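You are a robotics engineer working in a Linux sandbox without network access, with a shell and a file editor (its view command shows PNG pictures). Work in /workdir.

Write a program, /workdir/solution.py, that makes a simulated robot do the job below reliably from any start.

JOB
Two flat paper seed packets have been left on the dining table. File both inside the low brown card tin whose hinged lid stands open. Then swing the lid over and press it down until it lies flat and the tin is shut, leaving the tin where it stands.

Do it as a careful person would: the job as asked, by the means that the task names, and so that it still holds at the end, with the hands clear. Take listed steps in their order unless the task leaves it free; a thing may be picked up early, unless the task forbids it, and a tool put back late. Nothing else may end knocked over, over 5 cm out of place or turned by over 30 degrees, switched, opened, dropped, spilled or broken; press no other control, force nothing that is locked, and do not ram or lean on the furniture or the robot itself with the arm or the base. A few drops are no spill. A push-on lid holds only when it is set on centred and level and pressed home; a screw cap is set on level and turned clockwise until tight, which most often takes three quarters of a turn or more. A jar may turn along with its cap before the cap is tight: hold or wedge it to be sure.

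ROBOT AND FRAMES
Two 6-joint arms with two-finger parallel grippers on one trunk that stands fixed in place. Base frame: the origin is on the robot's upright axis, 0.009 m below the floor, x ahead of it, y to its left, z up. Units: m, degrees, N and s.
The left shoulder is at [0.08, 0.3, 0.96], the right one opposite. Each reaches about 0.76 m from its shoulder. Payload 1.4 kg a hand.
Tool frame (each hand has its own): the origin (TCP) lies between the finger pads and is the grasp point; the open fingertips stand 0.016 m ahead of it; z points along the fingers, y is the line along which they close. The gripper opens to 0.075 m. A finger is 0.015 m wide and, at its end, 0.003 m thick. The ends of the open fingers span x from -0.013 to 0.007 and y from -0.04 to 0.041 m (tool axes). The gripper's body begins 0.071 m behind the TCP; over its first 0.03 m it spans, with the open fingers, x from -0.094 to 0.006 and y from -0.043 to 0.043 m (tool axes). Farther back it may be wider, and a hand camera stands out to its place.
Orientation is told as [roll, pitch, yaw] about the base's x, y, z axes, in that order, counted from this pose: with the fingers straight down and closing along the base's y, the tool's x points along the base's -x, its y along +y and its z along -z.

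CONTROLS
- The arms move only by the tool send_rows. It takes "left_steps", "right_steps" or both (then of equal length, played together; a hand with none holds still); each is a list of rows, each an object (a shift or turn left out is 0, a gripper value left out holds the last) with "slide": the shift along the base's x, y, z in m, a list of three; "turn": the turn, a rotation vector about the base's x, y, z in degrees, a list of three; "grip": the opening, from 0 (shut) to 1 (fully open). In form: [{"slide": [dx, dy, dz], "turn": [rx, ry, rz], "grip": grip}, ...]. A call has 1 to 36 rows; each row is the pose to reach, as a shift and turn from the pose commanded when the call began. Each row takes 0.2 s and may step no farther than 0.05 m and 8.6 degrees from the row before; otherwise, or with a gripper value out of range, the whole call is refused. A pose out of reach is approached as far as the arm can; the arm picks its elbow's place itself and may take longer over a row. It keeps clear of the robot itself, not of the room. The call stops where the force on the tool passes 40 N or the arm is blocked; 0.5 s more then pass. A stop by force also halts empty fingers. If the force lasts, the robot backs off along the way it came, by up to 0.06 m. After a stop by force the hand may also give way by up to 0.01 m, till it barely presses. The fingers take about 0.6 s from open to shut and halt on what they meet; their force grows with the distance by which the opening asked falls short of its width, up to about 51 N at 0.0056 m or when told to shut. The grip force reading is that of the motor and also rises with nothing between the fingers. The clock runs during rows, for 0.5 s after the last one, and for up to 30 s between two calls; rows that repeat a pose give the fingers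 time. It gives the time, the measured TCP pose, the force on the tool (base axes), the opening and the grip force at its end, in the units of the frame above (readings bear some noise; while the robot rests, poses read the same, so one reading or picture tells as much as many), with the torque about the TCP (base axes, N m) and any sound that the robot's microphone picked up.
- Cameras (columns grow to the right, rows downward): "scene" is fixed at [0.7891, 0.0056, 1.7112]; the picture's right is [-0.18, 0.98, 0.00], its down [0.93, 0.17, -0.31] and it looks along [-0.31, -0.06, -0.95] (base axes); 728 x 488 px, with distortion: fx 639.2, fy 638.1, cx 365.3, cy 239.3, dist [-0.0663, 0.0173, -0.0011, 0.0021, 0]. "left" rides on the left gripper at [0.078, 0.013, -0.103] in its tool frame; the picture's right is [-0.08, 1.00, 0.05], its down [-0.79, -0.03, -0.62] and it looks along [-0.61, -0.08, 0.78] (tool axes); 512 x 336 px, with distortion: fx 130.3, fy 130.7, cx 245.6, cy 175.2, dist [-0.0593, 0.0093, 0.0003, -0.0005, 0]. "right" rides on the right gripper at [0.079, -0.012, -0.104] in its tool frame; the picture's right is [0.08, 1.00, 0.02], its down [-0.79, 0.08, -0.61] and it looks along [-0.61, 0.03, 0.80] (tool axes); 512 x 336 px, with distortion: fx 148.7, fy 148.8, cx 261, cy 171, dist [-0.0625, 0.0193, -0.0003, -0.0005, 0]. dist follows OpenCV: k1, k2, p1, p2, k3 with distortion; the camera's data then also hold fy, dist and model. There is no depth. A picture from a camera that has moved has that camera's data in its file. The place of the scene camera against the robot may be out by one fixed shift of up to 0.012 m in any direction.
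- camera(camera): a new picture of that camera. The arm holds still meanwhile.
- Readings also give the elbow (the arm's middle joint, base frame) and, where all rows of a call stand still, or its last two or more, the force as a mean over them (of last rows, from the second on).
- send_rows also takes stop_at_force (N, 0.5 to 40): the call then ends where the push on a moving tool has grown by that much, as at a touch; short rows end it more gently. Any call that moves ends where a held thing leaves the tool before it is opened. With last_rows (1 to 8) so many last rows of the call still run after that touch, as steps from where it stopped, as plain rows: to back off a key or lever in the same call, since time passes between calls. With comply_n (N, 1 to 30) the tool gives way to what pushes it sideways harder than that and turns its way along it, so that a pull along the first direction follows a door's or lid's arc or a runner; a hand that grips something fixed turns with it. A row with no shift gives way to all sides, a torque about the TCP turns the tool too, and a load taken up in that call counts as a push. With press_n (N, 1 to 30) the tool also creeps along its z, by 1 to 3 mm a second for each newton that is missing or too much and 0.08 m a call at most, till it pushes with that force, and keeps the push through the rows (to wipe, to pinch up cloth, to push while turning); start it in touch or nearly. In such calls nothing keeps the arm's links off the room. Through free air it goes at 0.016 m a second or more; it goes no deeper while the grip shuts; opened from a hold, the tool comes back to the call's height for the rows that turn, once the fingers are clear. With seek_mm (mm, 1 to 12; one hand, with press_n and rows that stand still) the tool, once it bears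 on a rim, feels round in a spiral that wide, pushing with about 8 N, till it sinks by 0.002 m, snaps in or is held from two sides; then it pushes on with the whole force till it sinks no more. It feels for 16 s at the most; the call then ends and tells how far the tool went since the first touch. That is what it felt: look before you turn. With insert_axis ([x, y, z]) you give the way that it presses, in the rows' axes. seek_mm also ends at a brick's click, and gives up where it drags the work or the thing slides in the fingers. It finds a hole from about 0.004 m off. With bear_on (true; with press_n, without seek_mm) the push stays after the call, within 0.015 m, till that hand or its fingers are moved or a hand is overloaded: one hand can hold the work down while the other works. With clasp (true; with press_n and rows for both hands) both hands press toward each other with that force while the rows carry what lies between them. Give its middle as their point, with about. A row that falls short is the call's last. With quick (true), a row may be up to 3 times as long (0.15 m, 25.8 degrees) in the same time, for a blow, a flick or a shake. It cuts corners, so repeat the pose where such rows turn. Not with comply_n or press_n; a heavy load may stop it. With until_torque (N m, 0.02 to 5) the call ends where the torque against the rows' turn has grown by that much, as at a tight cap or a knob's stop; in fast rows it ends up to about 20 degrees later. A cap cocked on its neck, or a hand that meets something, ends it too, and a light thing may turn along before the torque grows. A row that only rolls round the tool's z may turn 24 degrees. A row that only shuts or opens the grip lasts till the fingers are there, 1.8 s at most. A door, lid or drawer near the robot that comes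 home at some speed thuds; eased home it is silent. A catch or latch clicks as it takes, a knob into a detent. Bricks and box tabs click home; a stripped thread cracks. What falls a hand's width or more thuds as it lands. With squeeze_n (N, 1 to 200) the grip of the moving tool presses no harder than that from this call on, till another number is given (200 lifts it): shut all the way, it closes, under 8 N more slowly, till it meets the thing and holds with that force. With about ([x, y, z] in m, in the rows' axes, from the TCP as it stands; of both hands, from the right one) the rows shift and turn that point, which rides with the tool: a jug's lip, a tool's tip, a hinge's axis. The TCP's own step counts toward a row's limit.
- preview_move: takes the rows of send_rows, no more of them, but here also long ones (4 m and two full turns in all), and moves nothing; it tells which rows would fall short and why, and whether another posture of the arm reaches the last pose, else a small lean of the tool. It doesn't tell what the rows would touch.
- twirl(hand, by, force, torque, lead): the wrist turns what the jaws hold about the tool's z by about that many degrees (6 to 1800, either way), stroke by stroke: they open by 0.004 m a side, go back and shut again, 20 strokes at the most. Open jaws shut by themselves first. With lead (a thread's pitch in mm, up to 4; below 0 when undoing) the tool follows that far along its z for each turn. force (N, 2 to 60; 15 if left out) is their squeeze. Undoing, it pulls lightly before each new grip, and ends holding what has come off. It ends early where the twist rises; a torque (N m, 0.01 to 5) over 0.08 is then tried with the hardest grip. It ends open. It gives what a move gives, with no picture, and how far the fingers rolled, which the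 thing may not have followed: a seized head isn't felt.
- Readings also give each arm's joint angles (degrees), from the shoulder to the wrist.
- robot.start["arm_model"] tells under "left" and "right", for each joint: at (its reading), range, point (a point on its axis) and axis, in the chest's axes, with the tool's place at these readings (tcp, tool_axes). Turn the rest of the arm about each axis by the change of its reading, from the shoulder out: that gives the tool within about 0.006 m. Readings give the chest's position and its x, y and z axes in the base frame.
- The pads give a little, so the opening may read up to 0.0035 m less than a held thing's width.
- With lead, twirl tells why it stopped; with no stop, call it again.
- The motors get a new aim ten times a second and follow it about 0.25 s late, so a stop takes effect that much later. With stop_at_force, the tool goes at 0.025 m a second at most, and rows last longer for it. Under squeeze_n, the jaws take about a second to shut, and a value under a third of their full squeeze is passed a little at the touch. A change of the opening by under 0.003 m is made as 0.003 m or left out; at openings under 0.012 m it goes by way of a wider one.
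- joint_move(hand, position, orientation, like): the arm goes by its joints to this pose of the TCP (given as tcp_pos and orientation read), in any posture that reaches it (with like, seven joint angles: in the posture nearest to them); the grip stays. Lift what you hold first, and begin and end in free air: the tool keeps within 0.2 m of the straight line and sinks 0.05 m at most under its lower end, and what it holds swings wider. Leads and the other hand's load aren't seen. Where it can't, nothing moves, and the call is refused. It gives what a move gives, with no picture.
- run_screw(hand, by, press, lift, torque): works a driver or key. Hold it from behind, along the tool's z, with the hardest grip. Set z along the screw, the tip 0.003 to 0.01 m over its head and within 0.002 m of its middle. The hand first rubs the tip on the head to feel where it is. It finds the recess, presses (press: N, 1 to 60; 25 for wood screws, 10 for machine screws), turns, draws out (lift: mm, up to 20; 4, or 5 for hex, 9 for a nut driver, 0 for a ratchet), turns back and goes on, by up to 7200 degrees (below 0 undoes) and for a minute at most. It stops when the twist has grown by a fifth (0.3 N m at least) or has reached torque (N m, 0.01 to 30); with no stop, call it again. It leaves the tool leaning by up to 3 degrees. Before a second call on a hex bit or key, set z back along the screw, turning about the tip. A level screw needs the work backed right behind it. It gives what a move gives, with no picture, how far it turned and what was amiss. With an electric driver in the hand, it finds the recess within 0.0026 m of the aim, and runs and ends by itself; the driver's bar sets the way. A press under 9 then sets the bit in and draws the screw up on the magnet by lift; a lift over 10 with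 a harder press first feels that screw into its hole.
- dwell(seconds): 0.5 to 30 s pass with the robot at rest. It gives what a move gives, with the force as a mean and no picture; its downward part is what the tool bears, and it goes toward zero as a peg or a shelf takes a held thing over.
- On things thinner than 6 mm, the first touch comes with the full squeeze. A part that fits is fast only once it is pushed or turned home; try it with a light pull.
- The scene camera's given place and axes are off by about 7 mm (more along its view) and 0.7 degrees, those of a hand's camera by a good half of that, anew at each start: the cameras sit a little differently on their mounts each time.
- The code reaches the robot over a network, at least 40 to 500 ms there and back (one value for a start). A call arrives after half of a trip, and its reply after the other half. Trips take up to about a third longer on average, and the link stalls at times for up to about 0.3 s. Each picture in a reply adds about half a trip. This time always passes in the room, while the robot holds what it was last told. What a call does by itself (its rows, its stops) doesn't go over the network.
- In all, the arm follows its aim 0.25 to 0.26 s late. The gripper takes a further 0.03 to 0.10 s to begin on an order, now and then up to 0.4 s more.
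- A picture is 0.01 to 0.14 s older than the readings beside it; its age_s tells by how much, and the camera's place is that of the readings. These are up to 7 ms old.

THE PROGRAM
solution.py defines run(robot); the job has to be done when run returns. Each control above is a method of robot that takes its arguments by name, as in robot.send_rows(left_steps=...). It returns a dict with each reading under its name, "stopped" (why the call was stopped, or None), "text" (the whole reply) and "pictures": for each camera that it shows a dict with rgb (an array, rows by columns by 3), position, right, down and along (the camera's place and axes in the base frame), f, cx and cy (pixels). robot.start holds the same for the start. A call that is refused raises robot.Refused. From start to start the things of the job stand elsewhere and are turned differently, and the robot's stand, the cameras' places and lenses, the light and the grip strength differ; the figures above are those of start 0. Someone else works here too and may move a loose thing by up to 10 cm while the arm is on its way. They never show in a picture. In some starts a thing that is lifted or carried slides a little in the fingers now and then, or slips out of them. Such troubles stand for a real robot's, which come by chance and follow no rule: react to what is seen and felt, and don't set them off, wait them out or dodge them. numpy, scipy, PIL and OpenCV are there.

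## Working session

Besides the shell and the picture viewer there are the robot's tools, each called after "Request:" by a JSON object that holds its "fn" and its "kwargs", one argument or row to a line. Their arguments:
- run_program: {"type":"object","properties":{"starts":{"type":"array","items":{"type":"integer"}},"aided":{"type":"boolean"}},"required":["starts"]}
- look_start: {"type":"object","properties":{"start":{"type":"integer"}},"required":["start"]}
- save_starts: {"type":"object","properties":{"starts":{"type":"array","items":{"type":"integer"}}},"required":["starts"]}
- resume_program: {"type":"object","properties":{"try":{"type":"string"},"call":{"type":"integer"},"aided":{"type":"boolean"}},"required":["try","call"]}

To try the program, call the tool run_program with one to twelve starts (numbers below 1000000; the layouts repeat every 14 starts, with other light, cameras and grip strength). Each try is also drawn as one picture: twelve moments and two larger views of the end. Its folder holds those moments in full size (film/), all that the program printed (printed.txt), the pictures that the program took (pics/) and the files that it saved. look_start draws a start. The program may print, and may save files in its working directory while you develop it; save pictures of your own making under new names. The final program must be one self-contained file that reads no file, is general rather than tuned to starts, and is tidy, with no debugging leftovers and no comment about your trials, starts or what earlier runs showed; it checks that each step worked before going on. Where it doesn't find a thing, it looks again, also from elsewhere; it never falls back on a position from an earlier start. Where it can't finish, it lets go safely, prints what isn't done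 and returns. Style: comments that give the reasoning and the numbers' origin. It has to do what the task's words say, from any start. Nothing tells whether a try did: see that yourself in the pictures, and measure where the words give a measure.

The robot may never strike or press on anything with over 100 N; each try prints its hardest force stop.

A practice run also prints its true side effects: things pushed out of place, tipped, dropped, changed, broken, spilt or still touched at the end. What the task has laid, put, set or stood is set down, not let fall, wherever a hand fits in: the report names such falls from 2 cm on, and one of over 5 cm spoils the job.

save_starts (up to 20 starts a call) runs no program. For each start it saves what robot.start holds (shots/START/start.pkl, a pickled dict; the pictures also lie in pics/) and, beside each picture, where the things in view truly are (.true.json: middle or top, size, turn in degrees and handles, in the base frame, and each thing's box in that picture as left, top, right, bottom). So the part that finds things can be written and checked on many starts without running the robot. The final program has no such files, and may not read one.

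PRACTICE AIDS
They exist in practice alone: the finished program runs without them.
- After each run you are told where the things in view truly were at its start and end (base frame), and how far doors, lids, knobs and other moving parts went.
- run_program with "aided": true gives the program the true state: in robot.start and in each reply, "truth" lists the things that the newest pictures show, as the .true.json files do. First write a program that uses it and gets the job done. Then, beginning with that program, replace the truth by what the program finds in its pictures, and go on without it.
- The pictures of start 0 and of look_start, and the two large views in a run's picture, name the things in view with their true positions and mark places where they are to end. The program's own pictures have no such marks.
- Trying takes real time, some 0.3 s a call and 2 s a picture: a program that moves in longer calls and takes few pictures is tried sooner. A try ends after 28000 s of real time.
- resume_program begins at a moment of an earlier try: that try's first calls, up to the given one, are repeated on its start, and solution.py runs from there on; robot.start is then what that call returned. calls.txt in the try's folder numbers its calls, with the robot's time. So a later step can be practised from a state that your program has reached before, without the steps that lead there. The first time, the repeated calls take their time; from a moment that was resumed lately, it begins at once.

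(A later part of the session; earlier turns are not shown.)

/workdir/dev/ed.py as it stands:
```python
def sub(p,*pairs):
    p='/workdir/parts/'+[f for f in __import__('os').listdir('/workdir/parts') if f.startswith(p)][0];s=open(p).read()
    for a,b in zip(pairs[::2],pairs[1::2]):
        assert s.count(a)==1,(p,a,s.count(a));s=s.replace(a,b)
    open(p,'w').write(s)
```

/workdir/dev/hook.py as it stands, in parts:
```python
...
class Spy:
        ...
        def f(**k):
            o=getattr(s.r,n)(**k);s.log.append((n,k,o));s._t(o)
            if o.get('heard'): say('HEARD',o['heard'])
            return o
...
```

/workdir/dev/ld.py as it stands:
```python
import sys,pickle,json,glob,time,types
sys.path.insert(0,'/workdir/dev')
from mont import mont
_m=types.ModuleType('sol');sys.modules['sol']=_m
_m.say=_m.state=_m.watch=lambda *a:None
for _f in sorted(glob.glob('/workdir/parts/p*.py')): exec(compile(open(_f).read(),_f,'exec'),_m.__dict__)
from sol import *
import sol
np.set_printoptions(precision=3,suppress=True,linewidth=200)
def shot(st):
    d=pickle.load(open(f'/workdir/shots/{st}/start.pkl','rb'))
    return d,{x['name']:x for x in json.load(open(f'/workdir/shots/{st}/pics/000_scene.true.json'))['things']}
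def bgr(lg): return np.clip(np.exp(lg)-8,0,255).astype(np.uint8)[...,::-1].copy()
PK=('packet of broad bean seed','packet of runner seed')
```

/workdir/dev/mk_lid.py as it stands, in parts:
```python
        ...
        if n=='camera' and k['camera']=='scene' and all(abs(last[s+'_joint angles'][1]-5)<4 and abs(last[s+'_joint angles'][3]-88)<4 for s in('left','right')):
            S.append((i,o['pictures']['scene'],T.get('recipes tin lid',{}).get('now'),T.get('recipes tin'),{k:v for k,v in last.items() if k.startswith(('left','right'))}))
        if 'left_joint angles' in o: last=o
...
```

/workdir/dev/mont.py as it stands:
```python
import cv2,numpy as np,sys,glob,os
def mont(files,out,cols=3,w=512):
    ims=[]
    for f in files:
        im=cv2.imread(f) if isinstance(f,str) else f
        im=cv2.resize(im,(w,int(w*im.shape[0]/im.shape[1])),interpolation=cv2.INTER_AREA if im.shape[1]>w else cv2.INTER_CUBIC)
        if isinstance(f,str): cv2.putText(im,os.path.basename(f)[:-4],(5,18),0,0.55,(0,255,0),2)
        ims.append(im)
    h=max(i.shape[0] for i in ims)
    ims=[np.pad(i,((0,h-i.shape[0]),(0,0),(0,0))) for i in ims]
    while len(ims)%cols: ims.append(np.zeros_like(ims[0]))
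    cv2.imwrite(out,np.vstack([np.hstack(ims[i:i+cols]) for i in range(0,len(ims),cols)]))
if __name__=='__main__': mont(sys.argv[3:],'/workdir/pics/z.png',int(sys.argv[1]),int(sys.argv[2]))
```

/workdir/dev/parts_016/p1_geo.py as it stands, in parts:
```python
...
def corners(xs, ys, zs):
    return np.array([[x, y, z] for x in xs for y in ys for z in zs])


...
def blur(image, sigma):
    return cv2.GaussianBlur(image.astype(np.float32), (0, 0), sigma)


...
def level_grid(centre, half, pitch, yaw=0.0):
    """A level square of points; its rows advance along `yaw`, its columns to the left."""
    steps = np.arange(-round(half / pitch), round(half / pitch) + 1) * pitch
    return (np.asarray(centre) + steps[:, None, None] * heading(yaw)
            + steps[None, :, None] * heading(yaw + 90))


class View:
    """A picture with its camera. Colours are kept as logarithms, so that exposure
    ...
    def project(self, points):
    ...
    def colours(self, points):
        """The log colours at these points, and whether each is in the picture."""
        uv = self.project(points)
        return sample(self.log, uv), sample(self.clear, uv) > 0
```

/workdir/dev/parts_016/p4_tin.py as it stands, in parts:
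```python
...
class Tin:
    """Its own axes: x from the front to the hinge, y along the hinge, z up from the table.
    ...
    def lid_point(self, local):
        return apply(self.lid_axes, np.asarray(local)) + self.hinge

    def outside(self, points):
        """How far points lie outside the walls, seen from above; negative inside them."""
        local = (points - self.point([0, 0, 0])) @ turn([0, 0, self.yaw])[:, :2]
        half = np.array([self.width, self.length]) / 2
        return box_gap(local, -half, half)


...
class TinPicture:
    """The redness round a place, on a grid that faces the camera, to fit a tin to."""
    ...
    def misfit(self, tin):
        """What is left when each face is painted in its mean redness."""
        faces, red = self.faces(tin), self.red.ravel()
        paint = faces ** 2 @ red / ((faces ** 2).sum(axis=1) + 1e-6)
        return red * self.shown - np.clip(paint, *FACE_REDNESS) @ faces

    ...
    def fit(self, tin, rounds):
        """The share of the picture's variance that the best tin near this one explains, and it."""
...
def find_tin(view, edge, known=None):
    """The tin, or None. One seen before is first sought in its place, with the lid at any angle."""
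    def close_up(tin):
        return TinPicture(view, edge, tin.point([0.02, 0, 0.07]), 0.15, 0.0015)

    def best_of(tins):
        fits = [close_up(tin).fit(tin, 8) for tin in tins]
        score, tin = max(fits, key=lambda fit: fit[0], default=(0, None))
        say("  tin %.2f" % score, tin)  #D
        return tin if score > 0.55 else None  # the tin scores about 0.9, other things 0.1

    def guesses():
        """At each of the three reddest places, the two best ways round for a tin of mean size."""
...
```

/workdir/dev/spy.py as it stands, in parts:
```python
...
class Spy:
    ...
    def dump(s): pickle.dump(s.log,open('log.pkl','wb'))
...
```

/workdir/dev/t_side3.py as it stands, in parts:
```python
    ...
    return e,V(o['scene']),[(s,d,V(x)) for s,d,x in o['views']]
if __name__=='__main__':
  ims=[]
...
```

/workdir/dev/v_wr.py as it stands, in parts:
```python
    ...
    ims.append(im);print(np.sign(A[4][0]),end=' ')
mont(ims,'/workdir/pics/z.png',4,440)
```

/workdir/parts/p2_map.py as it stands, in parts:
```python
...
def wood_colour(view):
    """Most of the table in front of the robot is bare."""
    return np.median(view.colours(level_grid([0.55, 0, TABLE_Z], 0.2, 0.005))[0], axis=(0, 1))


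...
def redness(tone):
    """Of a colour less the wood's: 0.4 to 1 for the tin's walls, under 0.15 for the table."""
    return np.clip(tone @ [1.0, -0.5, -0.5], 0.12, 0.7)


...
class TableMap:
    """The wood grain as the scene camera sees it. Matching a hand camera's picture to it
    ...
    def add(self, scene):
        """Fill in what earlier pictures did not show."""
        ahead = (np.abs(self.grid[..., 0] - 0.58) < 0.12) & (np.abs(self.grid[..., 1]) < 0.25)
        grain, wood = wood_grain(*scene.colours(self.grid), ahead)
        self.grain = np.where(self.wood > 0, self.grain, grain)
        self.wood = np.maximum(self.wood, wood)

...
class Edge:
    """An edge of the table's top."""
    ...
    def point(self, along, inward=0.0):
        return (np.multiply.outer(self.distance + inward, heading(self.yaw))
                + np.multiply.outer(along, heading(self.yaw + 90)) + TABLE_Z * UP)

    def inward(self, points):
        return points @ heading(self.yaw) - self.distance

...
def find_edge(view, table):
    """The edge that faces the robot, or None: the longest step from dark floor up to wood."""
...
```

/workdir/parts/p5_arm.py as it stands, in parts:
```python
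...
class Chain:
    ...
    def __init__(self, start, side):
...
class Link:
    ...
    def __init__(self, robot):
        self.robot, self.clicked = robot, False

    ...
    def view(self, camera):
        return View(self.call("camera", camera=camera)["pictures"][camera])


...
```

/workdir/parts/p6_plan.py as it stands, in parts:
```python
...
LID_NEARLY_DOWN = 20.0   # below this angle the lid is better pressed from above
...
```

```bash
cd /workdir/dev && cat > lidset.py <<'EOF'
from ld import *
import os
def load():
    D=pickle.load(open('lid.pkl','rb'));C=pickle.load(open('lidc.pkl','rb')) if os.path.exists('lidc.pkl') else {}
    out=[]
    for name,d in D.items():
        if not d['low']: continue
        v=View(d['high'][0][1])
        if name not in C:
            M=TableMap(v);e=find_edge(v,M);t=find_tin(v,e);C[name]=(astuple(e),astuple(t))
        e,t=Edge(*C[name][0]),Tin(*C[name][1])
        for s in d['low']: out.append((name,s[0],v,View(s[1]),e,t,s[2]))
    pickle.dump(C,open('lidc.pkl','wb'))
    return out
def crop(v,t,n=150): return cv2.resize(cv2.getRectSubPix(bgr(v.log),(n,n),tuple(v.project(t.point([0.01,0,0.05])))),(300,300),interpolation=cv2.INTER_CUBIC)
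if __name__=='__main__':
    ims=[]
    for name,i,v0,v,e,t,lid in load():
        if lid>1:
            im=crop(v,t,180);cv2.putText(im,f'{name[2:3]+name[9:].rjust(3)} {lid}',(4,22),0,0.8,(255,0,0),2);ims.append(im)
    mont(ims,'/workdir/pics/z.png',7,200)
EOF
python lidset.py
```

```text
(no output)
```

View /workdir/pics/z.png

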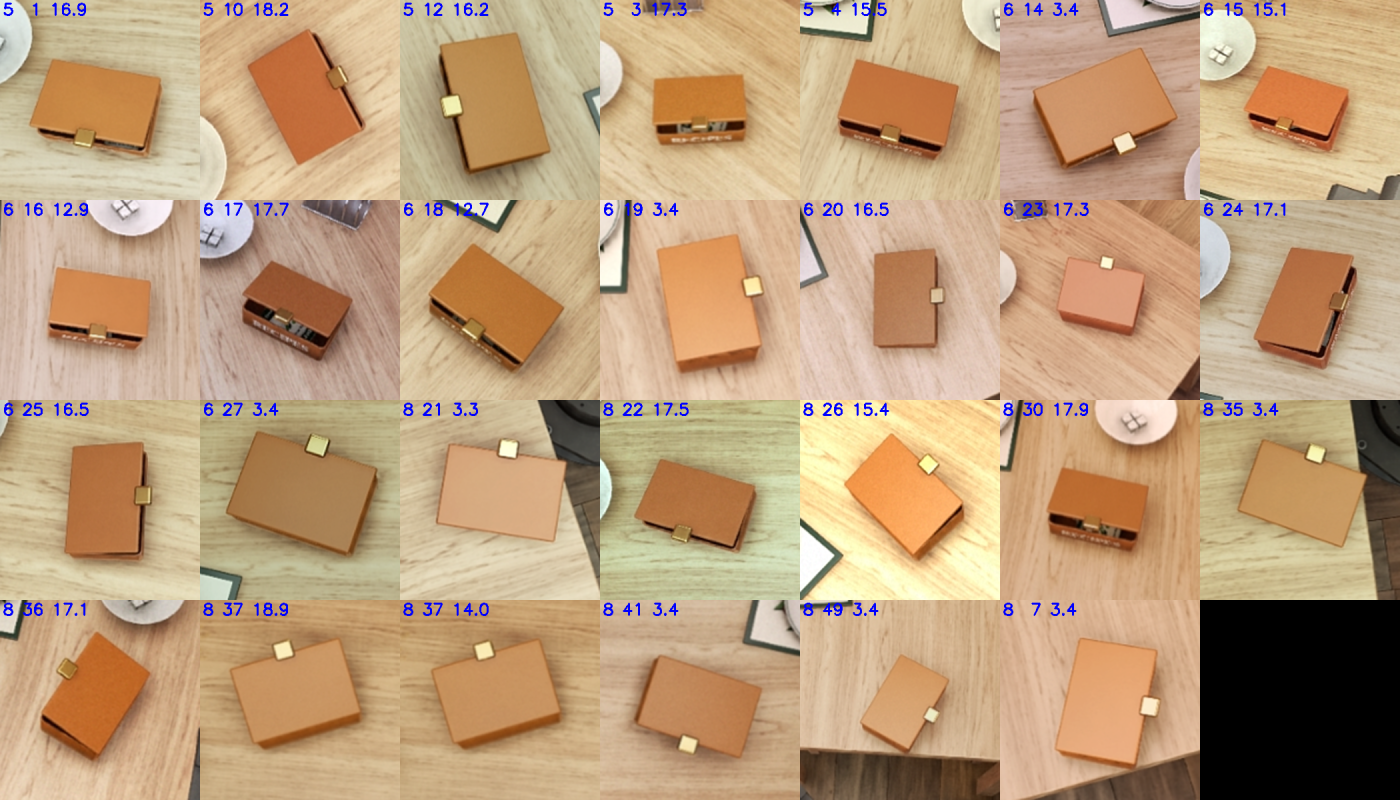

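```bash
cd /workdir/dev && cat > l1.py <<'EOF'
from lidset import *
ims=[]
for name,i,v0,v,e,t,lid in load():
    t=replace(t,lid=lid);w=wood_colour(v)
    P=t.lid_point(corners(np.linspace(-0.09,-0.015,20),np.linspace(-0.065,0.065,30),[0.002]))
    c=v.colours(P[None])[0][0]-w
    g=level_grid(t.point([0,0,0.03]),0.14,0.003);k=(t.outside(g)>0.025)&(t.outside(g)<0.05)&(e.inward(g)>0.02)
    b=v.colours(g)[0][k]-w;R=[1,-.5,-.5]
    if (c@R).mean()<0.3:
        print(name,lid,'lid',c.mean(0),'%.2f %.3f'%((c@R).mean(),(c@R).std()),'wood',np.median(b,0),np.percentile(b@R,[5,50,95]))
        r=(v.colours(level_grid(t.point([0,0,0.05]),0.15,0.001))[0]-w)@R
        im=cv2.cvtColor(np.uint8(np.clip((r+0.1)*640,0,255)),8);cv2.putText(im,f'{name[9:]} {lid}',(4,22),0,0.8,(255,255,0),2);ims.append(im)
mont(ims,'/workdir/pics/z.png',7,200)
EOF
python l1.py
```

```text
015_start1 -0.0 lid [ 0.011 -0.165 -0.357] 0.27 0.048 wood [-0.015  0.005  0.018] [-0.08  -0.027  0.157]
015_start10 -0.0 lid [-0.063 -0.287 -0.42 ] 0.29 0.030 wood [-0.023 -0.044 -0.062] [-0.029  0.028  0.085]
015_start12 -0.0 lid [-0.034 -0.215 -0.413] 0.28 0.005 wood [-0.005 -0.007 -0.006] [-0.038  0.001  0.036]
016_start14 3.4 lid [ 0.04  -0.083 -0.314] 0.24 0.028 wood [-0.027 -0.02  -0.039] [-0.067 -0.001  0.079]
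016_start14 -0.0 lid [ 0.036 -0.093 -0.331] 0.25 0.031 wood [-0.025 -0.018 -0.035] [-0.066 -0.002  0.072]
016_start16 -0.0 lid [ 0.039 -0.125 -0.329] 0.27 0.033 wood [-0.015  0.002  0.006] [-0.069 -0.02   0.034]
016_start19 3.4 lid [ 0.019 -0.151 -0.41 ] 0.30 0.052 wood [-0.028 -0.025 -0.038] [-0.046  0.002  0.059]
016_start20 -0.0 lid [-0.133 -0.269 -0.376] 0.19 0.021 wood [0.008 0.013 0.023] [-0.057 -0.01   0.035]
016_start23 17.3 lid [ 0.018 -0.084 -0.105] 0.11 0.011 wood [-0.035 -0.051 -0.077] [-0.044  0.028  0.176]
016_start25 -0.0 lid [-0.043 -0.249 -0.342] 0.25 0.045 wood [0.042 0.062 0.095] [-0.097 -0.036  0.022]
016_start27 3.4 lid [-0.075 -0.279 -0.412] 0.27 0.031 wood [0.009 0.021 0.045] [-0.097 -0.024  0.061]
018_start21 3.3 lid [ 0.005 -0.122 -0.201] 0.17 0.009 wood [-0.024 -0.016 -0.025] [-0.062 -0.004  0.054]
018_start21 -0.0 lid [-0.002 -0.151 -0.241] 0.19 0.017 wood [-0.015 -0.014 -0.019] [-0.056 -0.     0.054]
018_start35 3.4 lid [-0.013 -0.192 -0.346] 0.26 0.016 wood [-0.022 -0.027 -0.033] [-0.07   0.006  0.067]
018_start35 -0.0 lid [-0.022 -0.222 -0.401] 0.29 0.023 wood [-0.018 -0.022 -0.025] [-0.069  0.005  0.063]
018_start37 18.9 lid [-0.004 -0.131 -0.252] 0.19 0.007 wood [-0.018 -0.037 -0.075] [-0.033  0.036  0.166]
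018_start37 14.0 lid [-0.008 -0.146 -0.275] 0.20 0.007 wood [-0.013 -0.035 -0.068] [-0.029  0.037  0.165]
018_start41 3.4 lid [-0.029 -0.21  -0.387] 0.27 0.038 wood [0.005 0.014 0.027] [-0.078 -0.017  0.06 ]
018_start41 -0.0 lid [-0.03  -0.209 -0.375] 0.26 0.032 wood [0.004 0.012 0.028] [-0.079 -0.017  0.057]
018_start49 3.4 lid [ 0.004 -0.103 -0.255] 0.18 0.038 wood [-0.019 -0.011 -0.016] [-0.067 -0.006  0.045]
018_start49 -0.0 lid [ 0.003 -0.098 -0.235] 0.17 0.031 wood [-0.017 -0.009 -0.012] [-0.067 -0.007  0.04 ]
018_start7 3.4 lid [ 0.05  -0.058 -0.201] 0.18 0.030 wood [-0.007  0.001 -0.002] [-0.053 -0.005  0.032]
```

View /workdir/pics/z.png

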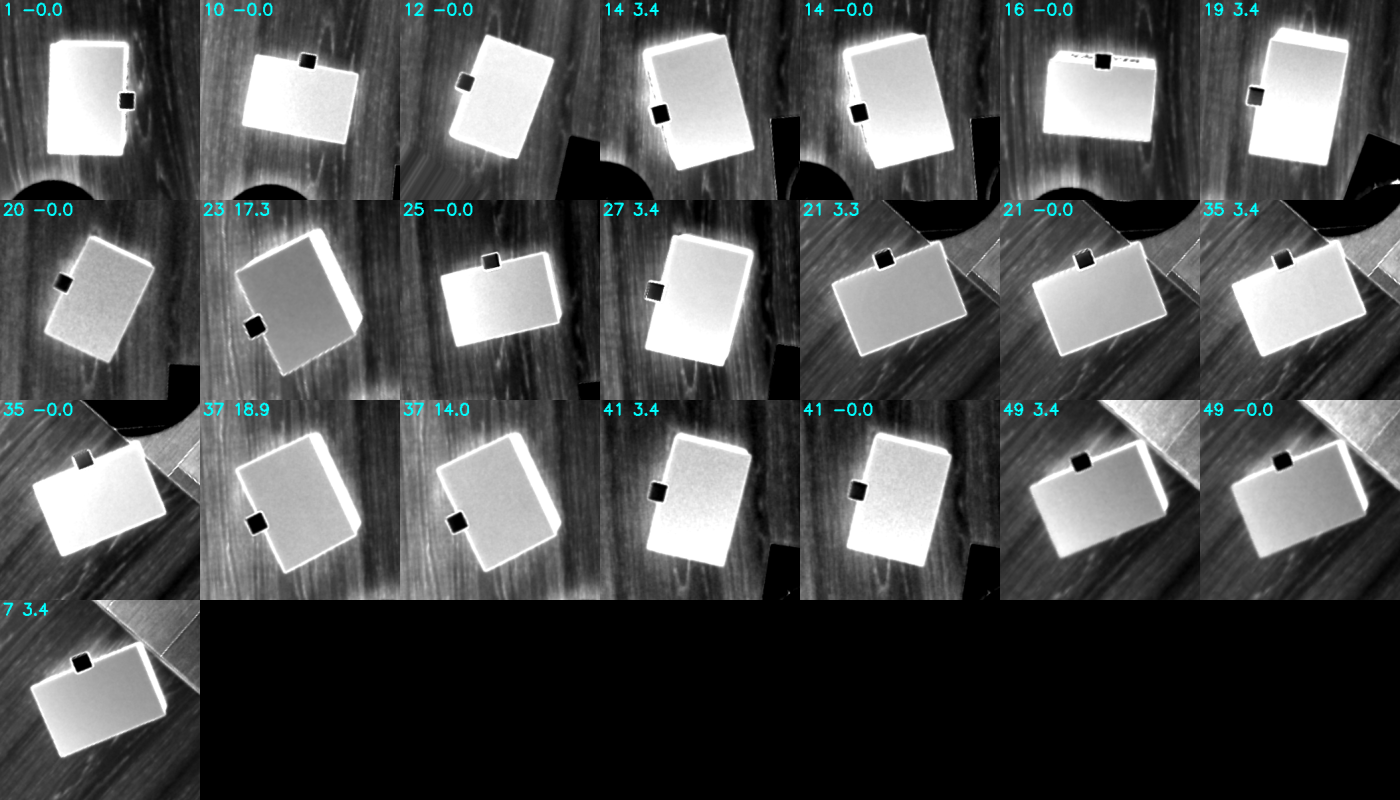

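```bash
cd /workdir/dev && cp -r ../parts parts_018 && python - <<'EOF'
from ed import sub
sub('p4',
'''# The least and the most redness of tab, lid, floor, inner walls, outer walls, room and table.
FACE_REDNESS = np.float32([[0.12, 0.3, 0.12, 0.55, 0.45, 0.12, 0.12],
                           [0.7, 0.7, 0.55, 0.7, 0.7, 0.35, 0.15]])
''',
'''# The least and the most redness of tab, lid, floor, inner walls, outer walls, room and table.
# A lid that is down may be washed out by the light, so its palette is spent on fainter reds.
LID_UP = np.float32([[0.12, 0.3, 0.12, 0.55, 0.45, 0.12, 0.12],
                     [0.7, 0.7, 0.55, 0.7, 0.7, 0.35, 0.15]])
LID_DOWN = np.float32([[0, 0.08, 0, 0.1, 0.25, 0, 0],
                       [0.3, 0.3, 0.3, 0.3, 0.3, 0.3, 0.08]])
''',
'''    def __init__(self, view, edge, middle, half, pitch):
        self.eye, self.pitch = view.position, pitch
''','''    def __init__(self, view, edge, palette, middle, half, pitch):
        self.eye, self.palette, self.pitch = view.position, palette, pitch
''',
'np.float32(redness(tone))','np.float32(redness(tone, palette.min(), palette.max()))',
'np.clip(paint, *FACE_REDNESS)','np.clip(paint, *self.palette)',
'FACE_REDNESS.mean(axis=0)','self.palette.mean(axis=0)',
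'''                            [0.02, 0.02, 20.0, 0.003, 10.0], rounds)''','''                               [0.02, 0.02, 20.0, 0.003, 10.0], rounds)''',
'TinPicture(view, edge, tin.point','TinPicture(view, edge, LID_UP, tin.point',
'TinPicture(view, edge, grid[i, j]','TinPicture(view, edge, LID_UP, grid[i, j]')
sub('p2','''def redness(tone):
    """Of a colour less the wood's: 0.4 to 1 for the tin's walls, under 0.15 for the table."""
    return np.clip(tone @ [1.0, -0.5, -0.5], 0.12, 0.7)''','''def redness(tone, least=0.12, most=0.7):
    """Of a colour less the wood's: 0.4 to 1 for the tin's walls, under 0.15 for the table."""
    return np.clip(tone @ [1.0, -0.5, -0.5], least, most)''')
EOF
cat > l2.py <<'EOF'
from lidset import *
seen=set()
for name,i,v0,v,e,t,lid in load():
  for vv,ll in ([(v0,t.lid)] if name not in seen and len(sys.argv)>1 else [])+[(v,lid)]:
    seen.add(name);o=[]
    for pal in (LID_UP,LID_DOWN):
        P=TinPicture(vv,e,pal,t.point([0.02,0,0.07]),0.15,0.0015)
        a=min((replace(t,lid=l) for l in np.arange(0.,121,3)),key=lambda q:norm(P.misfit(q)))
        s,b=P.fit(a,8)
        o.append('%3d | %5.2f lid %5.1f d %4.1f yaw %4.1f len %4.1f'%(a.lid,s,b.lid,norm(b.hinge-t.hinge)*1000,b.yaw-t.yaw,(b.length-t.length)*1000))
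    print(name[9:].rjust(3),'%5.1f'%ll,'  ||  '.join(o))
EOF
time python l2.py
```

```text
  1  16.9  21 |  0.96 lid  19.5 d  2.1 yaw  0.3 len  0.4  ||   24 |  0.93 lid  16.4 d  3.6 yaw  0.3 len  5.8
  1  -0.0   0 |  0.59 lid  -5.2 d 11.0 yaw -1.9 len  3.6  ||   87 |  0.83 lid  79.8 d 11.4 yaw -1.0 len  5.2
 10  18.2  24 |  0.99 lid  21.3 d  1.5 yaw -0.1 len  3.1  ||   36 |  0.87 lid  29.1 d  3.1 yaw  0.1 len  7.4
 10  -0.0   6 |  0.91 lid   6.6 d  2.1 yaw -0.1 len  4.9  ||   36 |  0.83 lid  33.1 d  2.6 yaw  0.1 len  7.1
 12  16.2  21 |  0.96 lid  18.6 d  1.7 yaw  0.1 len  0.3  ||   21 |  0.95 lid  20.8 d  1.7 yaw  0.3 len  4.6
 12  -0.0  21 |  0.94 lid   7.7 d  4.0 yaw -1.8 len  0.5  ||   21 |  0.94 lid  10.2 d  2.5 yaw -1.6 len  4.7
  3  17.3  24 |  0.92 lid  22.1 d  1.0 yaw  0.3 len  0.3  ||   21 |  0.79 lid  18.1 d  3.4 yaw  0.7 len  6.6
  3  -0.0   0 |  0.93 lid  -2.2 d  1.5 yaw  0.3 len  1.3  ||   24 |  0.81 lid  18.5 d  2.3 yaw  0.8 len  6.0
  4  15.5  15 |  0.96 lid  14.8 d  0.7 yaw  0.2 len  2.1  ||   30 |  0.90 lid  23.8 d  2.0 yaw  0.3 len  5.7
  4  -0.0   0 |  0.86 lid  -0.1 d  1.6 yaw  0.0 len  2.0  ||    3 |  0.88 lid   6.1 d  2.1 yaw  0.3 len  6.5
 14   3.4   9 |  0.79 lid   5.8 d  1.5 yaw -0.1 len  0.5  ||    9 |  0.85 lid   9.3 d  1.8 yaw -0.4 len  5.3
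 14  -0.0   6 |  0.80 lid   2.7 d  1.4 yaw -0.1 len  0.5  ||    9 |  0.86 lid   5.4 d  1.8 yaw -0.4 len  5.4
 15  15.1  15 |  0.95 lid  14.1 d  1.4 yaw  0.0 len  1.1  ||   21 |  0.94 lid  15.4 d  2.5 yaw  0.2 len  6.1
 15  -0.0   3 |  0.92 lid  -0.6 d  1.6 yaw -0.1 len  0.9  ||    6 |  0.93 lid   1.0 d  2.1 yaw  0.2 len  6.2
 16  12.9  12 |  0.94 lid  13.0 d  1.1 yaw  0.0 len  1.4  ||   27 |  0.92 lid  19.4 d  2.0 yaw  0.1 len  5.1
 16  -0.0   3 |  0.81 lid  -0.2 d  1.8 yaw -0.1 len  0.9  ||    3 |  0.89 lid   5.2 d  1.9 yaw -0.0 len  5.6
 17  17.7  21 |  0.91 lid  21.3 d  0.9 yaw  0.5 len -0.5  ||   21 |  0.78 lid  17.7 d  2.4 yaw  0.6 len  4.6
 17  -0.0   0 |  0.94 lid  -1.2 d  1.3 yaw  0.3 len -0.1  ||    6 |  0.81 lid   0.4 d  2.0 yaw  0.6 len  4.7
 18  12.7  18 |  0.96 lid  19.0 d  0.5 yaw  0.3 len  0.7  ||   24 |  0.91 lid  16.1 d  2.0 yaw  0.3 len  4.9
 18  -0.0   3 |  0.88 lid   1.2 d  1.9 yaw -0.0 len  1.3  ||    6 |  0.89 lid   5.5 d  1.7 yaw  0.4 len  4.6
 19   3.4   3 |  0.89 lid   0.1 d  2.5 yaw -0.1 len  4.6  ||    9 |  0.91 lid   3.5 d  2.6 yaw -0.4 len  7.5
 19  -0.0   0 |  0.90 lid  -4.0 d  2.1 yaw -0.1 len  3.6  ||    6 |  0.92 lid   0.5 d  2.5 yaw -0.5 len  7.3
 20  16.5  21 |  0.93 lid  19.4 d  1.4 yaw -0.5 len  2.0  ||   24 |  0.95 lid  21.1 d  1.6 yaw -0.6 len  4.9
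 20  -0.0  78 | -0.12 lid  80.1 d  2.3 yaw -0.3 len  0.4  ||   12 |  0.87 lid  13.2 d  1.8 yaw -0.4 len  5.1
 23  17.3   0 |  0.20 lid   0.5 d  2.5 yaw  0.2 len -2.9  ||   27 |  0.67 lid  23.8 d  2.2 yaw  0.0 len  6.8
 23  -0.0   3 |  0.98 lid   0.3 d  0.9 yaw  0.1 len  2.5  ||    6 |  0.88 lid   1.6 d  3.1 yaw  0.2 len  6.9
 24  17.1  21 |  0.96 lid  19.0 d  0.9 yaw -0.0 len  0.5  ||   21 |  0.87 lid  17.7 d  2.1 yaw -0.1 len  6.0
 24  -0.0   3 |  0.94 lid   0.9 d  0.9 yaw  0.0 len  1.4  ||    6 |  0.87 lid   0.2 d  1.9 yaw -0.0 len  6.1
 25  16.5  18 |  0.97 lid  18.1 d  1.6 yaw -0.6 len  0.0  ||   21 |  0.95 lid  16.4 d  2.2 yaw -0.2 len  4.5
 25  -0.0   3 |  0.77 lid  -7.3 d  1.8 yaw -0.1 len  2.4  ||    9 |  0.90 lid   5.2 d  1.9 yaw -0.5 len  4.4
 27   3.4   9 |  0.88 lid   0.9 d  2.4 yaw -0.1 len  4.0  ||   15 |  0.93 lid   6.3 d  2.4 yaw -0.2 len  6.1
 27  -0.0   6 |  0.90 lid  -3.5 d  2.0 yaw -0.0 len  3.0  ||   12 |  0.95 lid   3.4 d  2.5 yaw -0.2 len  5.8
 21   3.3  87 | -1.66 lid  89.1 d  2.3 yaw -0.2 len -0.6  ||   42 |  0.86 lid  34.0 d  2.8 yaw  0.1 len  8.7
 21  -0.0  15 | -0.19 lid  15.8 d  1.5 yaw -0.1 len  4.4  ||   42 |  0.88 lid  35.9 d  2.5 yaw  0.2 len  7.7
 22  17.5  21 |  0.98 lid  17.8 d  2.4 yaw  0.2 len  1.1  ||   24 |  0.84 lid  13.0 d  4.7 yaw -0.3 len  7.7
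 22  -0.0   6 |  0.92 lid  -0.4 d  2.6 yaw  0.1 len  2.9  ||    9 |  0.82 lid   4.1 d  3.2 yaw  0.3 len  5.7
 26  15.4  21 |  0.95 lid  15.5 d  1.6 yaw -0.1 len  3.5  ||   21 |  0.76 lid  16.9 d  6.7 yaw -0.3 len 11.2
 26  -0.0   6 |  0.95 lid   1.1 d  1.2 yaw -0.2 len  3.2  ||   12 |  0.77 lid   8.2 d  6.9 yaw -0.2 len 10.9
 30  17.9  15 |  0.89 lid  15.3 d  0.7 yaw  0.3 len  1.3  ||   21 |  0.80 lid  21.4 d  2.2 yaw  0.9 len  5.8
 30  -0.0   0 |  0.80 lid   1.3 d  0.9 yaw  0.3 len  1.4  ||    3 |  0.80 lid   5.1 d  2.5 yaw  0.6 len  6.4
 35   3.4  18 |  0.80 lid  19.8 d  1.9 yaw -0.2 len  5.8  ||   36 |  0.88 lid  30.9 d  2.5 yaw -0.1 len  7.8
 35  -0.0  18 |  0.87 lid  21.0 d  1.7 yaw -0.2 len  5.2  ||   33 |  0.90 lid  30.5 d  2.2 yaw -0.1 len  6.9
 36  17.1  21 |  0.99 lid  16.1 d  1.8 yaw -0.3 len  2.9  ||   21 |  0.83 lid  13.6 d  5.1 yaw -0.5 len  8.7
 36  -0.0   6 |  0.93 lid  -0.7 d  1.5 yaw -0.4 len  3.0  ||    9 |  0.84 lid   0.1 d  4.2 yaw -0.4 len  7.6
 37  18.9  24 |  0.66 lid  28.5 d  1.5 yaw -0.2 len  3.0  ||   27 |  0.67 lid  26.2 d  3.0 yaw -0.1 len  8.3
 37  14.0  21 |  0.76 lid  28.5 d  1.4 yaw -0.2 len  2.3  ||   27 |  0.70 lid  26.4 d  3.0 yaw -0.1 len  7.4
 41   3.4   9 |  0.87 lid   2.4 d  2.0 yaw  0.0 len  2.9  ||   12 |  0.92 lid   6.4 d  2.0 yaw  0.1 len  5.9
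 41  -0.0   6 |  0.87 lid  -4.3 d  1.9 yaw  0.2 len  2.7  ||   12 |  0.92 lid   3.2 d  2.0 yaw  0.2 len  5.9
 49   3.4  69 |  0.16 lid  71.1 d  3.0 yaw -0.6 len -1.1  ||    9 |  0.81 lid   8.9 d  1.9 yaw -0.9 len  3.6
 49  -0.0  72 | -0.11 lid  72.9 d  2.8 yaw -0.5 len -0.6  ||    6 |  0.81 lid   6.2 d  1.9 yaw -1.0 len  3.5
  7   3.4  75 |  0.24 lid  76.1 d  2.0 yaw -0.5 len -0.0  ||   12 |  0.84 lid  11.0 d  1.8 yaw -0.7 len  3.8
real	0m23.758s
user	0m43.837s
sys	0m0.426s
```

```bash
cd /workdir/dev && cp parts_018/p2_map.py parts_018/p4_tin.py ../parts/ && cat > l3.py <<'EOF'
from lidset import *
ims=[];A=[]
for name,i,v0,v,e,t,lid in load():
    t=replace(t,lid=lid);xs=np.arange(-0.14,0.02,0.0005);ys=np.arange(-0.1,0.1,0.0005);k=t.length/0.163
    P=t.lid_point(corners(xs*k,ys*k,[0.001])).reshape(len(xs),len(ys),3)
    c=v.colours(P)[0]-wood_colour(v);A.append(c)
m=np.median(A,0);g=np.median([norm(np.gradient(blur(a,1),axis=(0,1)),axis=(0,3)) for a in A],0)
from scipy.signal import find_peaks
for nm,pr,ax in (('x side',g[:,80:150].mean(1),xs),('x mid',g[:,190:210].mean(1),xs),('y',g[120:220].mean(0),ys),('y tab',g[34:44].mean(0),ys),('y tab2',g[58:66].mean(0),ys)):
    p=find_peaks(pr,0.012)[0];print(nm,ax[p]*1000,pr[p])
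print(0.163*0.687)
mont([bgr(m+np.log(180)),cv2.cvtColor(np.uint8(np.clip(g*2000,0,255)),8)],'/workdir/pics/z.png',2,500)
D=pickle.load(open('lid.pkl','rb'));print(D['018_start7']['low'][0][3])
d,T=shot(7);print(T['recipes tin lid'])
EOF
python l3.py
```

```text
x side [-137.  -130.  -126.5 -116.    -1.     5.5    7.     9.    10.    15.    16.    18. ] [0.019 0.024 0.026 0.091 0.079 0.014 0.014 0.014 0.014 0.013 0.013 0.013]
x mid [-133.  -131.  -130.  -110.  -108.    -0.5    4.     5.5    7.    10.    12.5] [0.088 0.104 0.106 0.134 0.127 0.079 0.018 0.018 0.018 0.015 0.013]
y [-95.  -94.  -92.5 -91.5 -89.5 -85.  -82.   83.5  90.   96.5  98. ] [0.017 0.016 0.017 0.017 0.017 0.086 0.056 0.106 0.022 0.018 0.017]
y tab [-98.  -95.  -88.  -86.5 -80.5 -78.5 -77.  -73.5 -69.  -66.5 -64.  -63.  -62.  -61.  -60.  -58.  -55.5 -51.  -48.  -46.  -44.  -41.5 -40.5 -38.  -36.  -35.  -34.  -32.5 -31.5 -30.5 -29.  -28.  -26.
 -23.  -19.5 -13.   12.   15.   22.   23.5  27.5  29.5  31.5  33.5  35.5  37.5  38.5  39.5  40.5  43.   45.   46.5  53.   56.5  58.   59.   61.5  64.   65.   68.   70.5  72.   74.5  75.5  77.   85.
  86.   90.   92.5  94.5  97. ] [0.013 0.013 0.019 0.02  0.028 0.031 0.032 0.027 0.034 0.031 0.031 0.031 0.033 0.032 0.033 0.031 0.034 0.037 0.038 0.038 0.043 0.038 0.038 0.037 0.038 0.038 0.038 0.038 0.036 0.038 0.036 0.038 0.045
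 0.049 0.055 0.192 0.229 0.165 0.049 0.047 0.039 0.038 0.04  0.037 0.039 0.04  0.04  0.041 0.04  0.042 0.04  0.039 0.038 0.031 0.029 0.028 0.029 0.032 0.033 0.033 0.035 0.033 0.04  0.04  0.042 0.02
 0.02  0.017 0.017 0.017 0.016]
y tab2 [-96.5 -93.5 -90.5 -89.5 -84.5 -82.  -13.5 -10.5  -6.5  -3.5  -2.   -0.5   3.    4.    7.5   8.5  10.5  11.5  13.   84.   91.5  93.   94.5  96.   97. ] [0.013 0.014 0.015 0.015 0.101 0.049 0.143 0.184 0.125 0.121 0.119 0.12  0.114 0.112 0.119 0.119 0.137 0.149 0.131 0.107 0.02  0.021 0.019 0.018 0.017]
0.11198100000000001
{'name': 'recipes tin', 'centre': [0.45, -0.022, 0.768], 'size': [0.17, 0.117, 0.053], 'yaw': -68.0, 'tilt': 0, 'foot_top_z': [0.741, 0.794]}
{'name': 'recipes tin lid', 'centre': [0.51, 0.003, 0.861], 'handles': [[0.515, 0.004, 0.924]], 'moves': 'turns', 'axis': [-0.37, 0.93, 0.0], 'pivot': [0.506, 0.001, 0.796], 'now': 92.2, 'shut_open': [0.0, 105.0], 'box': [271, 141, 310, 269]}
```

View /workdir/pics/z.png

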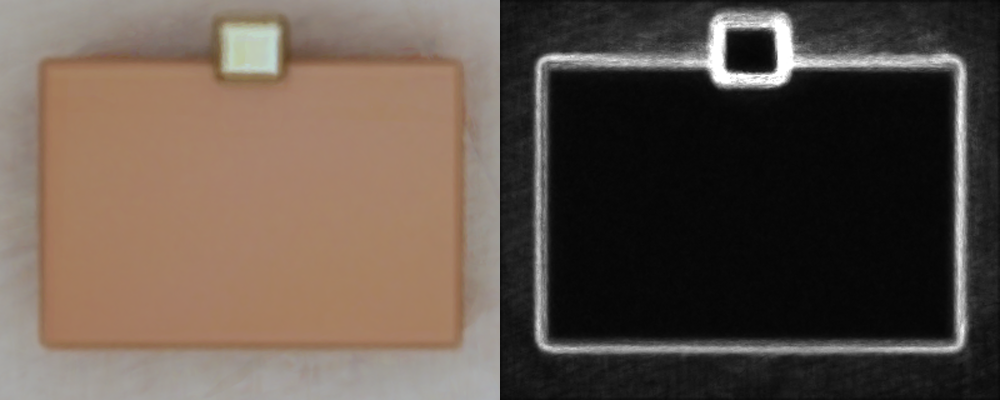

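```bash
cd /workdir/dev && cat > l4.py <<'EOF'
from lidset import *
def edge_sense(colours, pitch):
    along, across = ((g * g).sum(axis=2) for g in np.gradient(blur(colours, 0.7), axis=(0, 1)))
    return (along - across) / (along + across + (20 * pitch) ** 2)
def lowered(view,tin):
    pitch=0.0015
    middle=[-tin.width/2-0.0025,0,0.001]
    x,y,_=np.moveaxis(level_grid([0,0,0],tin.length/2+0.006,pitch),-1,0)
    def outline(x,y,a,b):
        x,y=np.abs(x)-a,np.abs(y)-b
        p=np.exp(-(x/pitch)**2)*(y<-0.003)-np.exp(-(y/pitch)**2)*(x<-0.003)
        return np.float32(p/np.abs(p).sum())
    plate=outline(x,y,tin.width/2+0.0015,tin.length/2+0.003);tab=outline(x+tin.width/2+0.0045,y,0.012,0.012)
    inner=np.float32((np.abs(x)<tin.width/2-0.012)&(np.abs(y)<tin.length/2-0.006));inner/=inner.sum()
    def fit(g):
        grid=g.lid_point(level_grid(middle,0.13,pitch))
        s=edge_sense(view.colours(grid)[0],pitch)
        S=np.array([cv2.matchTemplate(*p,cv2.TM_CCORR) for p in ((s,plate),(s,tab),(np.abs(s),inner))])
        T=0.8*S[0]+0.2*S[1]-S[2]
        i,j=np.unravel_index(T.argmax(),T.shape);n=len(plate)//2
        d=grid[i+n,j+n]-g.lid_point(middle)
        return T[i,j],S[:,i,j],g.lid,g.yaw-tin.yaw,d*1000
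    F=[fit(replace(tin,yaw=tin.yaw+a,lid=float(l))) for a in range(-4,5,1) for l in range(0,37,4)]
    return max(F,key=lambda f:f[0]),max(F,key=lambda f:f[0]-0.01*min(norm(f[4]),8))
seen=set()
for name,i,v0,v,e,t,lid in load():
  for vv,ll in ([(v0,t.lid)] if name not in seen else [])+[(v,lid)]:
    seen.add(name);a,b=lowered(vv,t)
    print(name[9:].rjust(3),'%5.1f'%ll,'%.2f'%a[0],a[1].round(2),*([] if ll>60 else [a[2],round(a[3]),a[4].round(),'||',b[2],b[4].round()]))
EOF
time python l4.py
```

```text
  1 101.0 0.21 [ 0.85 -0.14  0.43]
  1  16.9 0.77 [0.82 0.78 0.04] 16.0 0 [ 1. -1. -0.] || 16.0 [ 1. -1. -0.]
  1  -0.0 0.76 [0.8  0.77 0.03] 0.0 -1 [ -0. -21.   0.] || 0.0 [ -0. -21.   0.]
 10  90.6 0.19 [ 0.83 -0.    0.48]
 10  18.2 0.74 [0.86 0.66 0.08] 20.0 0 [0. 1. 0.] || 20.0 [0. 1. 0.]
 10  -0.0 0.74 [0.77 0.85 0.05] 4.0 0 [-3.  2.  0.] || 0.0 [0. 0. 0.]
 12 104.6 0.14 [ 0.84 -0.18  0.5 ]
 12  16.2 0.79 [0.82 0.81 0.04] 20.0 0 [0. 0. 0.] || 20.0 [0. 0. 0.]
 12  -0.0 0.77 [0.78 0.87 0.02] 4.0 -2 [-4.  3. -0.] || 4.0 [-4.  3. -0.]
  3 102.8 0.01 [ 0.71 -0.22  0.52]
  3  17.3 0.57 [0.8  0.52 0.17] 20.0 0 [ 3. -1. -1.] || 20.0 [0. 0. 0.]
  3  -0.0 0.63 [0.77 0.72 0.13] 0.0 0 [ 2. -0.  0.] || 4.0 [0. 0. 0.]
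  4  92.1 0.13 [0.81 0.04 0.52]
  4  15.5 0.83 [0.87 0.79 0.02] 16.0 0 [0. 0. 0.] || 16.0 [0. 0. 0.]
  4  -0.0 0.81 [0.82 0.83 0.02] 4.0 0 [0. 0. 0.] || 4.0 [0. 0. 0.]
 14  97.7 0.21 [ 0.88 -0.2   0.45]
 14   3.4 0.83 [0.82 0.96 0.02] 4.0 0 [1. 0. 0.] || 4.0 [1. 0. 0.]
 14  -0.0 0.82 [0.82 0.92 0.02] 4.0 0 [0. 0. 0.] || 4.0 [0. 0. 0.]
 15  99.4 0.18 [ 0.82 -0.06  0.46]
 15  15.1 0.63 [0.78 0.72 0.14] 16.0 0 [1. 0. 0.] || 16.0 [1. 0. 0.]
 15  -0.0 0.67 [0.78 0.82 0.11] 0.0 0 [ 2. -1.  0.] || 0.0 [ 2. -1.  0.]
 16  88.4 0.13 [0.7  0.13 0.45]
 16  12.9 0.77 [0.81 0.69 0.02] 16.0 0 [ 1. -0. -0.] || 16.0 [ 1. -0. -0.]
 16  -0.0 0.77 [0.77 0.84 0.02] 0.0 0 [ 1. -0.  0.] || 4.0 [0. 0. 0.]
 17 102.7 0.02 [0.73 0.07 0.58]
 17  17.7 0.56 [0.79 0.58 0.19] 20.0 0 [ 1. -1. -1.] || 20.0 [ 1. -1. -1.]
 17  -0.0 0.64 [0.8  0.77 0.16] 0.0 0 [ 1. -1.  0.] || 0.0 [ 1. -1.  0.]
 18  92.9 0.11 [0.8  0.11 0.55]
 18  12.7 0.72 [0.85 0.72 0.1 ] 16.0 0 [-1.  0.  0.] || 16.0 [-1.  0.  0.]
 18  -0.0 0.77 [0.83 0.83 0.06] 4.0 0 [0. 0. 0.] || 4.0 [0. 0. 0.]
 19 102.2 0.17 [0.82 0.08 0.5 ]
 19   3.4 0.78 [0.8  0.86 0.03] 4.0 -1 [ 1. -0.  0.] || 4.0 [0. 0. 0.]
 19  -0.0 0.78 [0.81 0.84 0.03] 0.0 0 [ 1. -0.  0.] || 0.0 [ 1. -0.  0.]
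 20 100.2 0.23 [ 0.89 -0.02  0.48]
 20  16.5 0.70 [0.82 0.8  0.11] 20.0 -1 [0. 0. 0.] || 20.0 [0. 0. 0.]
 20  -0.0 0.71 [0.78 0.8  0.08] 8.0 -1 [-1.  1.  0.] || 8.0 [-1.  1.  0.]
 23 100.1 0.18 [0.69 0.07 0.38]
 23  17.3 0.73 [0.78 0.57 0.01] 8.0 1 [ 4. -1.  0.] || 12.0 [ 2. -1.  0.]
 23  -0.0 0.70 [0.78 0.47 0.02] 0.0 0 [ 2. -1.  0.] || 0.0 [ 2. -1.  0.]
 24  90.8 0.12 [0.78 0.08 0.52]
 24  17.1 0.76 [0.81 0.76 0.04] 20.0 0 [0. 0. 0.] || 20.0 [0. 0. 0.]
 24  -0.0 0.75 [0.82 0.67 0.04] 0.0 0 [-0. -1.  0.] || 4.0 [0. 0. 0.]
 25 104.2 0.16 [0.83 0.05 0.52]
 25  16.5 0.78 [0.85 0.77 0.05] 16.0 0 [ 1.  0. -0.] || 16.0 [ 1.  0. -0.]
 25  -0.0 0.75 [0.78 0.82 0.04] 0.0 0 [1. 0. 0.] || 4.0 [0. 0. 0.]
 27 105.6 0.17 [ 0.87 -0.14  0.49]
 27   3.4 0.80 [0.8  0.91 0.02] 0.0 0 [ 2. -4.  0.] || 4.0 [ 1. -2.  0.]
 27  -0.0 0.77 [0.82 0.72 0.03] 0.0 0 [ 1. -2.  0.] || 0.0 [ 1. -2.  0.]
 21  95.0 0.21 [0.82 0.04 0.45]
 21   3.3 0.76 [0.78 0.74 0.01] 4.0 0 [ 1.  2. -0.] || 4.0 [ 1.  2. -0.]
 21  -0.0 0.74 [0.72 0.85 0.01] 4.0 0 [-1. -1.  0.] || 4.0 [-1. -1.  0.]
 22 104.8 0.24 [ 0.82 -0.06  0.4 ]
 22  17.5 0.69 [0.82 0.7  0.11] 16.0 0 [ 1. -3. -1.] || 20.0 [0. 0. 0.]
 22  -0.0 0.68 [0.73 0.83 0.07] 0.0 1 [ 1. -2.  0.] || 0.0 [ 1. -2.  0.]
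 26 107.6 0.05 [ 0.84 -0.18  0.58]
 26  15.4 0.72 [0.82 0.79 0.1 ] 16.0 0 [ 1. -0.  0.] || 16.0 [ 1. -0.  0.]
 26  -0.0 0.72 [0.82 0.8  0.1 ] 0.0 0 [ 1. -0.  0.] || 0.0 [ 1. -0.  0.]
 30  87.8 0.05 [ 0.76 -0.02  0.55]
 30  17.9 0.72 [0.81 0.57 0.04] 20.0 0 [0. 1. 0.] || 20.0 [0. 1. 0.]
 30  -0.0 0.78 [0.8  0.82 0.03] 4.0 0 [0. 0. 0.] || 4.0 [0. 0. 0.]
 35  94.1 0.21 [ 0.83 -0.04  0.44]
 35   3.4 0.78 [0.77 0.93 0.02] 16.0 0 [-3.  0.  1.] || 12.0 [0. 0. 0.]
 35  -0.0 0.77 [0.77 0.92 0.03] 16.0 0 [-3.  0.  1.] || 8.0 [-1. -1.  0.]
 36 105.4 0.14 [ 0.83 -0.18  0.49]
 36  17.1 0.57 [0.85 0.64 0.23] 16.0 -1 [ 1. -2. -0.] || 20.0 [0. 0. 0.]
 36  -0.0 0.68 [0.83 0.82 0.15] 0.0 -1 [2. 1. 0.] || 4.0 [0. 0. 0.]
 37  97.2 0.05 [ 0.75 -0.07  0.53]
 37  18.9 0.77 [0.79 0.82 0.03] 8.0 0 [ 3. -0.  0.] || 8.0 [ 3. -0.  0.]
 37  14.0 0.76 [0.76 0.87 0.03] 8.0 0 [ 3. -2.  0.] || 8.0 [ 3. -2.  0.]
 41 104.6 0.22 [0.82 0.09 0.45]
 41   3.4 0.73 [0.79 0.87 0.08] 4.0 -1 [ 2.  1. -0.] || 4.0 [ 2.  1. -0.]
 41  -0.0 0.73 [0.8  0.85 0.08] 0.0 0 [2. 1. 0.] || 0.0 [2. 1. 0.]
 49  92.1 0.26 [0.88 0.04 0.45]
 49   3.4 0.80 [0.8  0.91 0.02] 4.0 0 [0. 0. 0.] || 4.0 [0. 0. 0.]
 49  -0.0 0.79 [0.79 0.88 0.02] 0.0 -1 [ 1. -1.  0.] || 4.0 [0. 0. 0.]
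  7  93.9 0.26 [0.86 0.17 0.46]
  7   3.4 0.80 [0.79 0.91 0.01] 4.0 -1 [ 2. -1. -0.] || 8.0 [0. 0. 0.]
real	1m1.354s
user	0m58.029s
sys	0m0.585s
```

```bash
cd /workdir/dev && python - <<'EOF'
from ed import sub
sub('p1','''def without_specks(''','''def edge_sense(colours, faint):
    """Near 1 on edges between rows, near -1 on those between columns, and
    near 0 where the colour changes by less than `faint` from cell to cell."""
    along, across = ((g * g).sum(axis=2) for g in np.gradient(blur(colours, 0.7), axis=(0, 1)))
    return (along - across) / (along + across + faint ** 2)


def without_specks(''')
sub('p3','''    along, across = ((g * g).sum(axis=2) for g in np.gradient(blur(colours, 0.7), axis=(0, 1)))
    direction = (along - across) / (along + across + (20 * pitch) ** 2)
    outlined = [cv2.matchTemplate(direction,''','''    sense = edge_sense(colours, 20 * pitch)
    outlined = [cv2.matchTemplate(sense,''')
sub('p4','''    def point(self, local):''','''    @property
    def is_open(self):
        return self.lid > 40  # pictures tell a low lid's angle only to some 15 degrees

    def point(self, local):''',
'''def find_tin(view, edge, known=None):
    """The tin, or None. One seen before is first sought in its place, with the lid at any angle."""
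''','''def find_lowered_lid(view, tin):
    """This tin with its lid down, up to 0.1 m from where it was, or None. The light can wash
    the lid's outer face out to the wood's colour, so it is known by its shape alone."""
    def outline(x, y, half_x, half_y):
        x, y = (np.abs(x) - half_x) / pitch, (np.abs(y) - half_y) / pitch
        sides = np.exp(-x * x) * (y < -2) - np.exp(-y * y) * (x < -2)
        return sides / np.abs(sides).sum()

    # A blank plate that overlaps the walls by 2 to 3 mm, with a 24 mm tab astride its front edge.
    pitch, middle = 0.0015, [-tin.width / 2 - 0.0025, 0, 0.001]
    x, y, _ = np.moveaxis(level_grid([0, 0, 0], tin.length / 2 + 0.006, pitch), -1, 0)
    edges = (0.8 * outline(x, y, tin.width / 2 + 0.0015, tin.length / 2 + 0.003)
             + 0.2 * outline(x + tin.width / 2 + 0.0045, y, 0.012, 0.012))
    blank = (np.abs(x) < tin.width / 2 - 0.012) & (np.abs(y) < tin.length / 2 - 0.006)

    def match(guess):
        grid = guess.lid_point(level_grid(middle, 0.2, pitch))
        sense = edge_sense(view.colours(grid)[0], 0.04)
        scores = (cv2.filter2D(sense, -1, edges)
                  - cv2.filter2D(np.abs(sense), -1, blank / blank.sum()))
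        dx, dy, _ = grid.reshape(-1, 3)[scores.argmax()] - guess.lid_point(middle)
        return scores.max(), replace(guess, x=guess.x + dx, y=guess.y + dy)

    for turns, lids in ((range(-30, 31, 2), (4, 18)), (range(-2, 3), range(0, 37, 4))):
        score, tin = max((match(replace(tin, yaw=tin.yaw + by, lid=lid))
                          for by in turns for lid in lids), key=lambda fit: fit[0])
    say("  lowered %.2f" % score, tin)  #D
    return tin if score > 0.47 else None  # the lid scores about 0.7, the open tin's rim 0.25


def find_tin(view, edge, known=None):
    """The tin, or None. One seen before is first sought near its place."""
''',
'''        return best_of(guesses())
    picture = close_up(known)''','''        return best_of(guesses())
    if tin := find_lowered_lid(view, known):
        return tin
    picture = close_up(known)''')
sub('p7','if self.tin.lid < 45:','if not self.tin.is_open:',
'elif self.tin.lid > LID_NEARLY_DOWN + 8:  # the picture tells the angle to some degrees','elif self.tin.is_open:')
EOF
cat > l5.py <<'EOF'
from lidset import *
seen=set();R=[]
def say(a,t): R.append((float(a.split()[1]),t))
sol.say=say;U=[];Dn=[]
for name,i,v0,v,e,t,lid in load():
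  if len(sys.argv)>1 and name<sys.argv[1]: continue
  for vv,ll in ([(v0,t.lid)] if name not in seen else [])+[(v,lid)]:
    seen.add(name);t0=time.time();find_lowered_lid(vv,t);s,b=R[-1];dt=time.time()-t0
    if ll>60: U.append(s)
    else:
        Dn.append(s)
        if abs(b.lid-ll)>6 or norm(b.hinge-t.hinge)>0.004 or s<0.62: print(name,ll,s,b.lid,round(b.yaw-t.yaw),((b.hinge-t.hinge)*1000).round())
print(np.percentile(U,[0,50,100]),np.percentile(Dn,[0,50,100]),dt)
EOF
time python l5.py
```

```text
015_start1 -0.0 0.75 0 -1 [ -2. -21.   0.]
015_start3 17.3 0.58 20 0 [ 3. -1.  0.]
016_start17 17.7 0.58 20 0 [ 1. -1.  0.]
016_start20 -0.0 0.7 8 -1 [-0.  0.  0.]
018_start35 3.4 0.76 16 0 [-3.  0.  0.]
018_start35 -0.0 0.76 16 0 [-3.  0.  0.]
018_start36 17.1 0.61 16 0 [ 1. -2.  0.]
018_start37 18.9 0.75 8 0 [ 3. -0.  0.]
[0.08  0.255 0.46 ] [0.58 0.74 0.83] 2.7134604454040527
real	3m28.996s
user	2m56.593s
sys	0m26.702s
```

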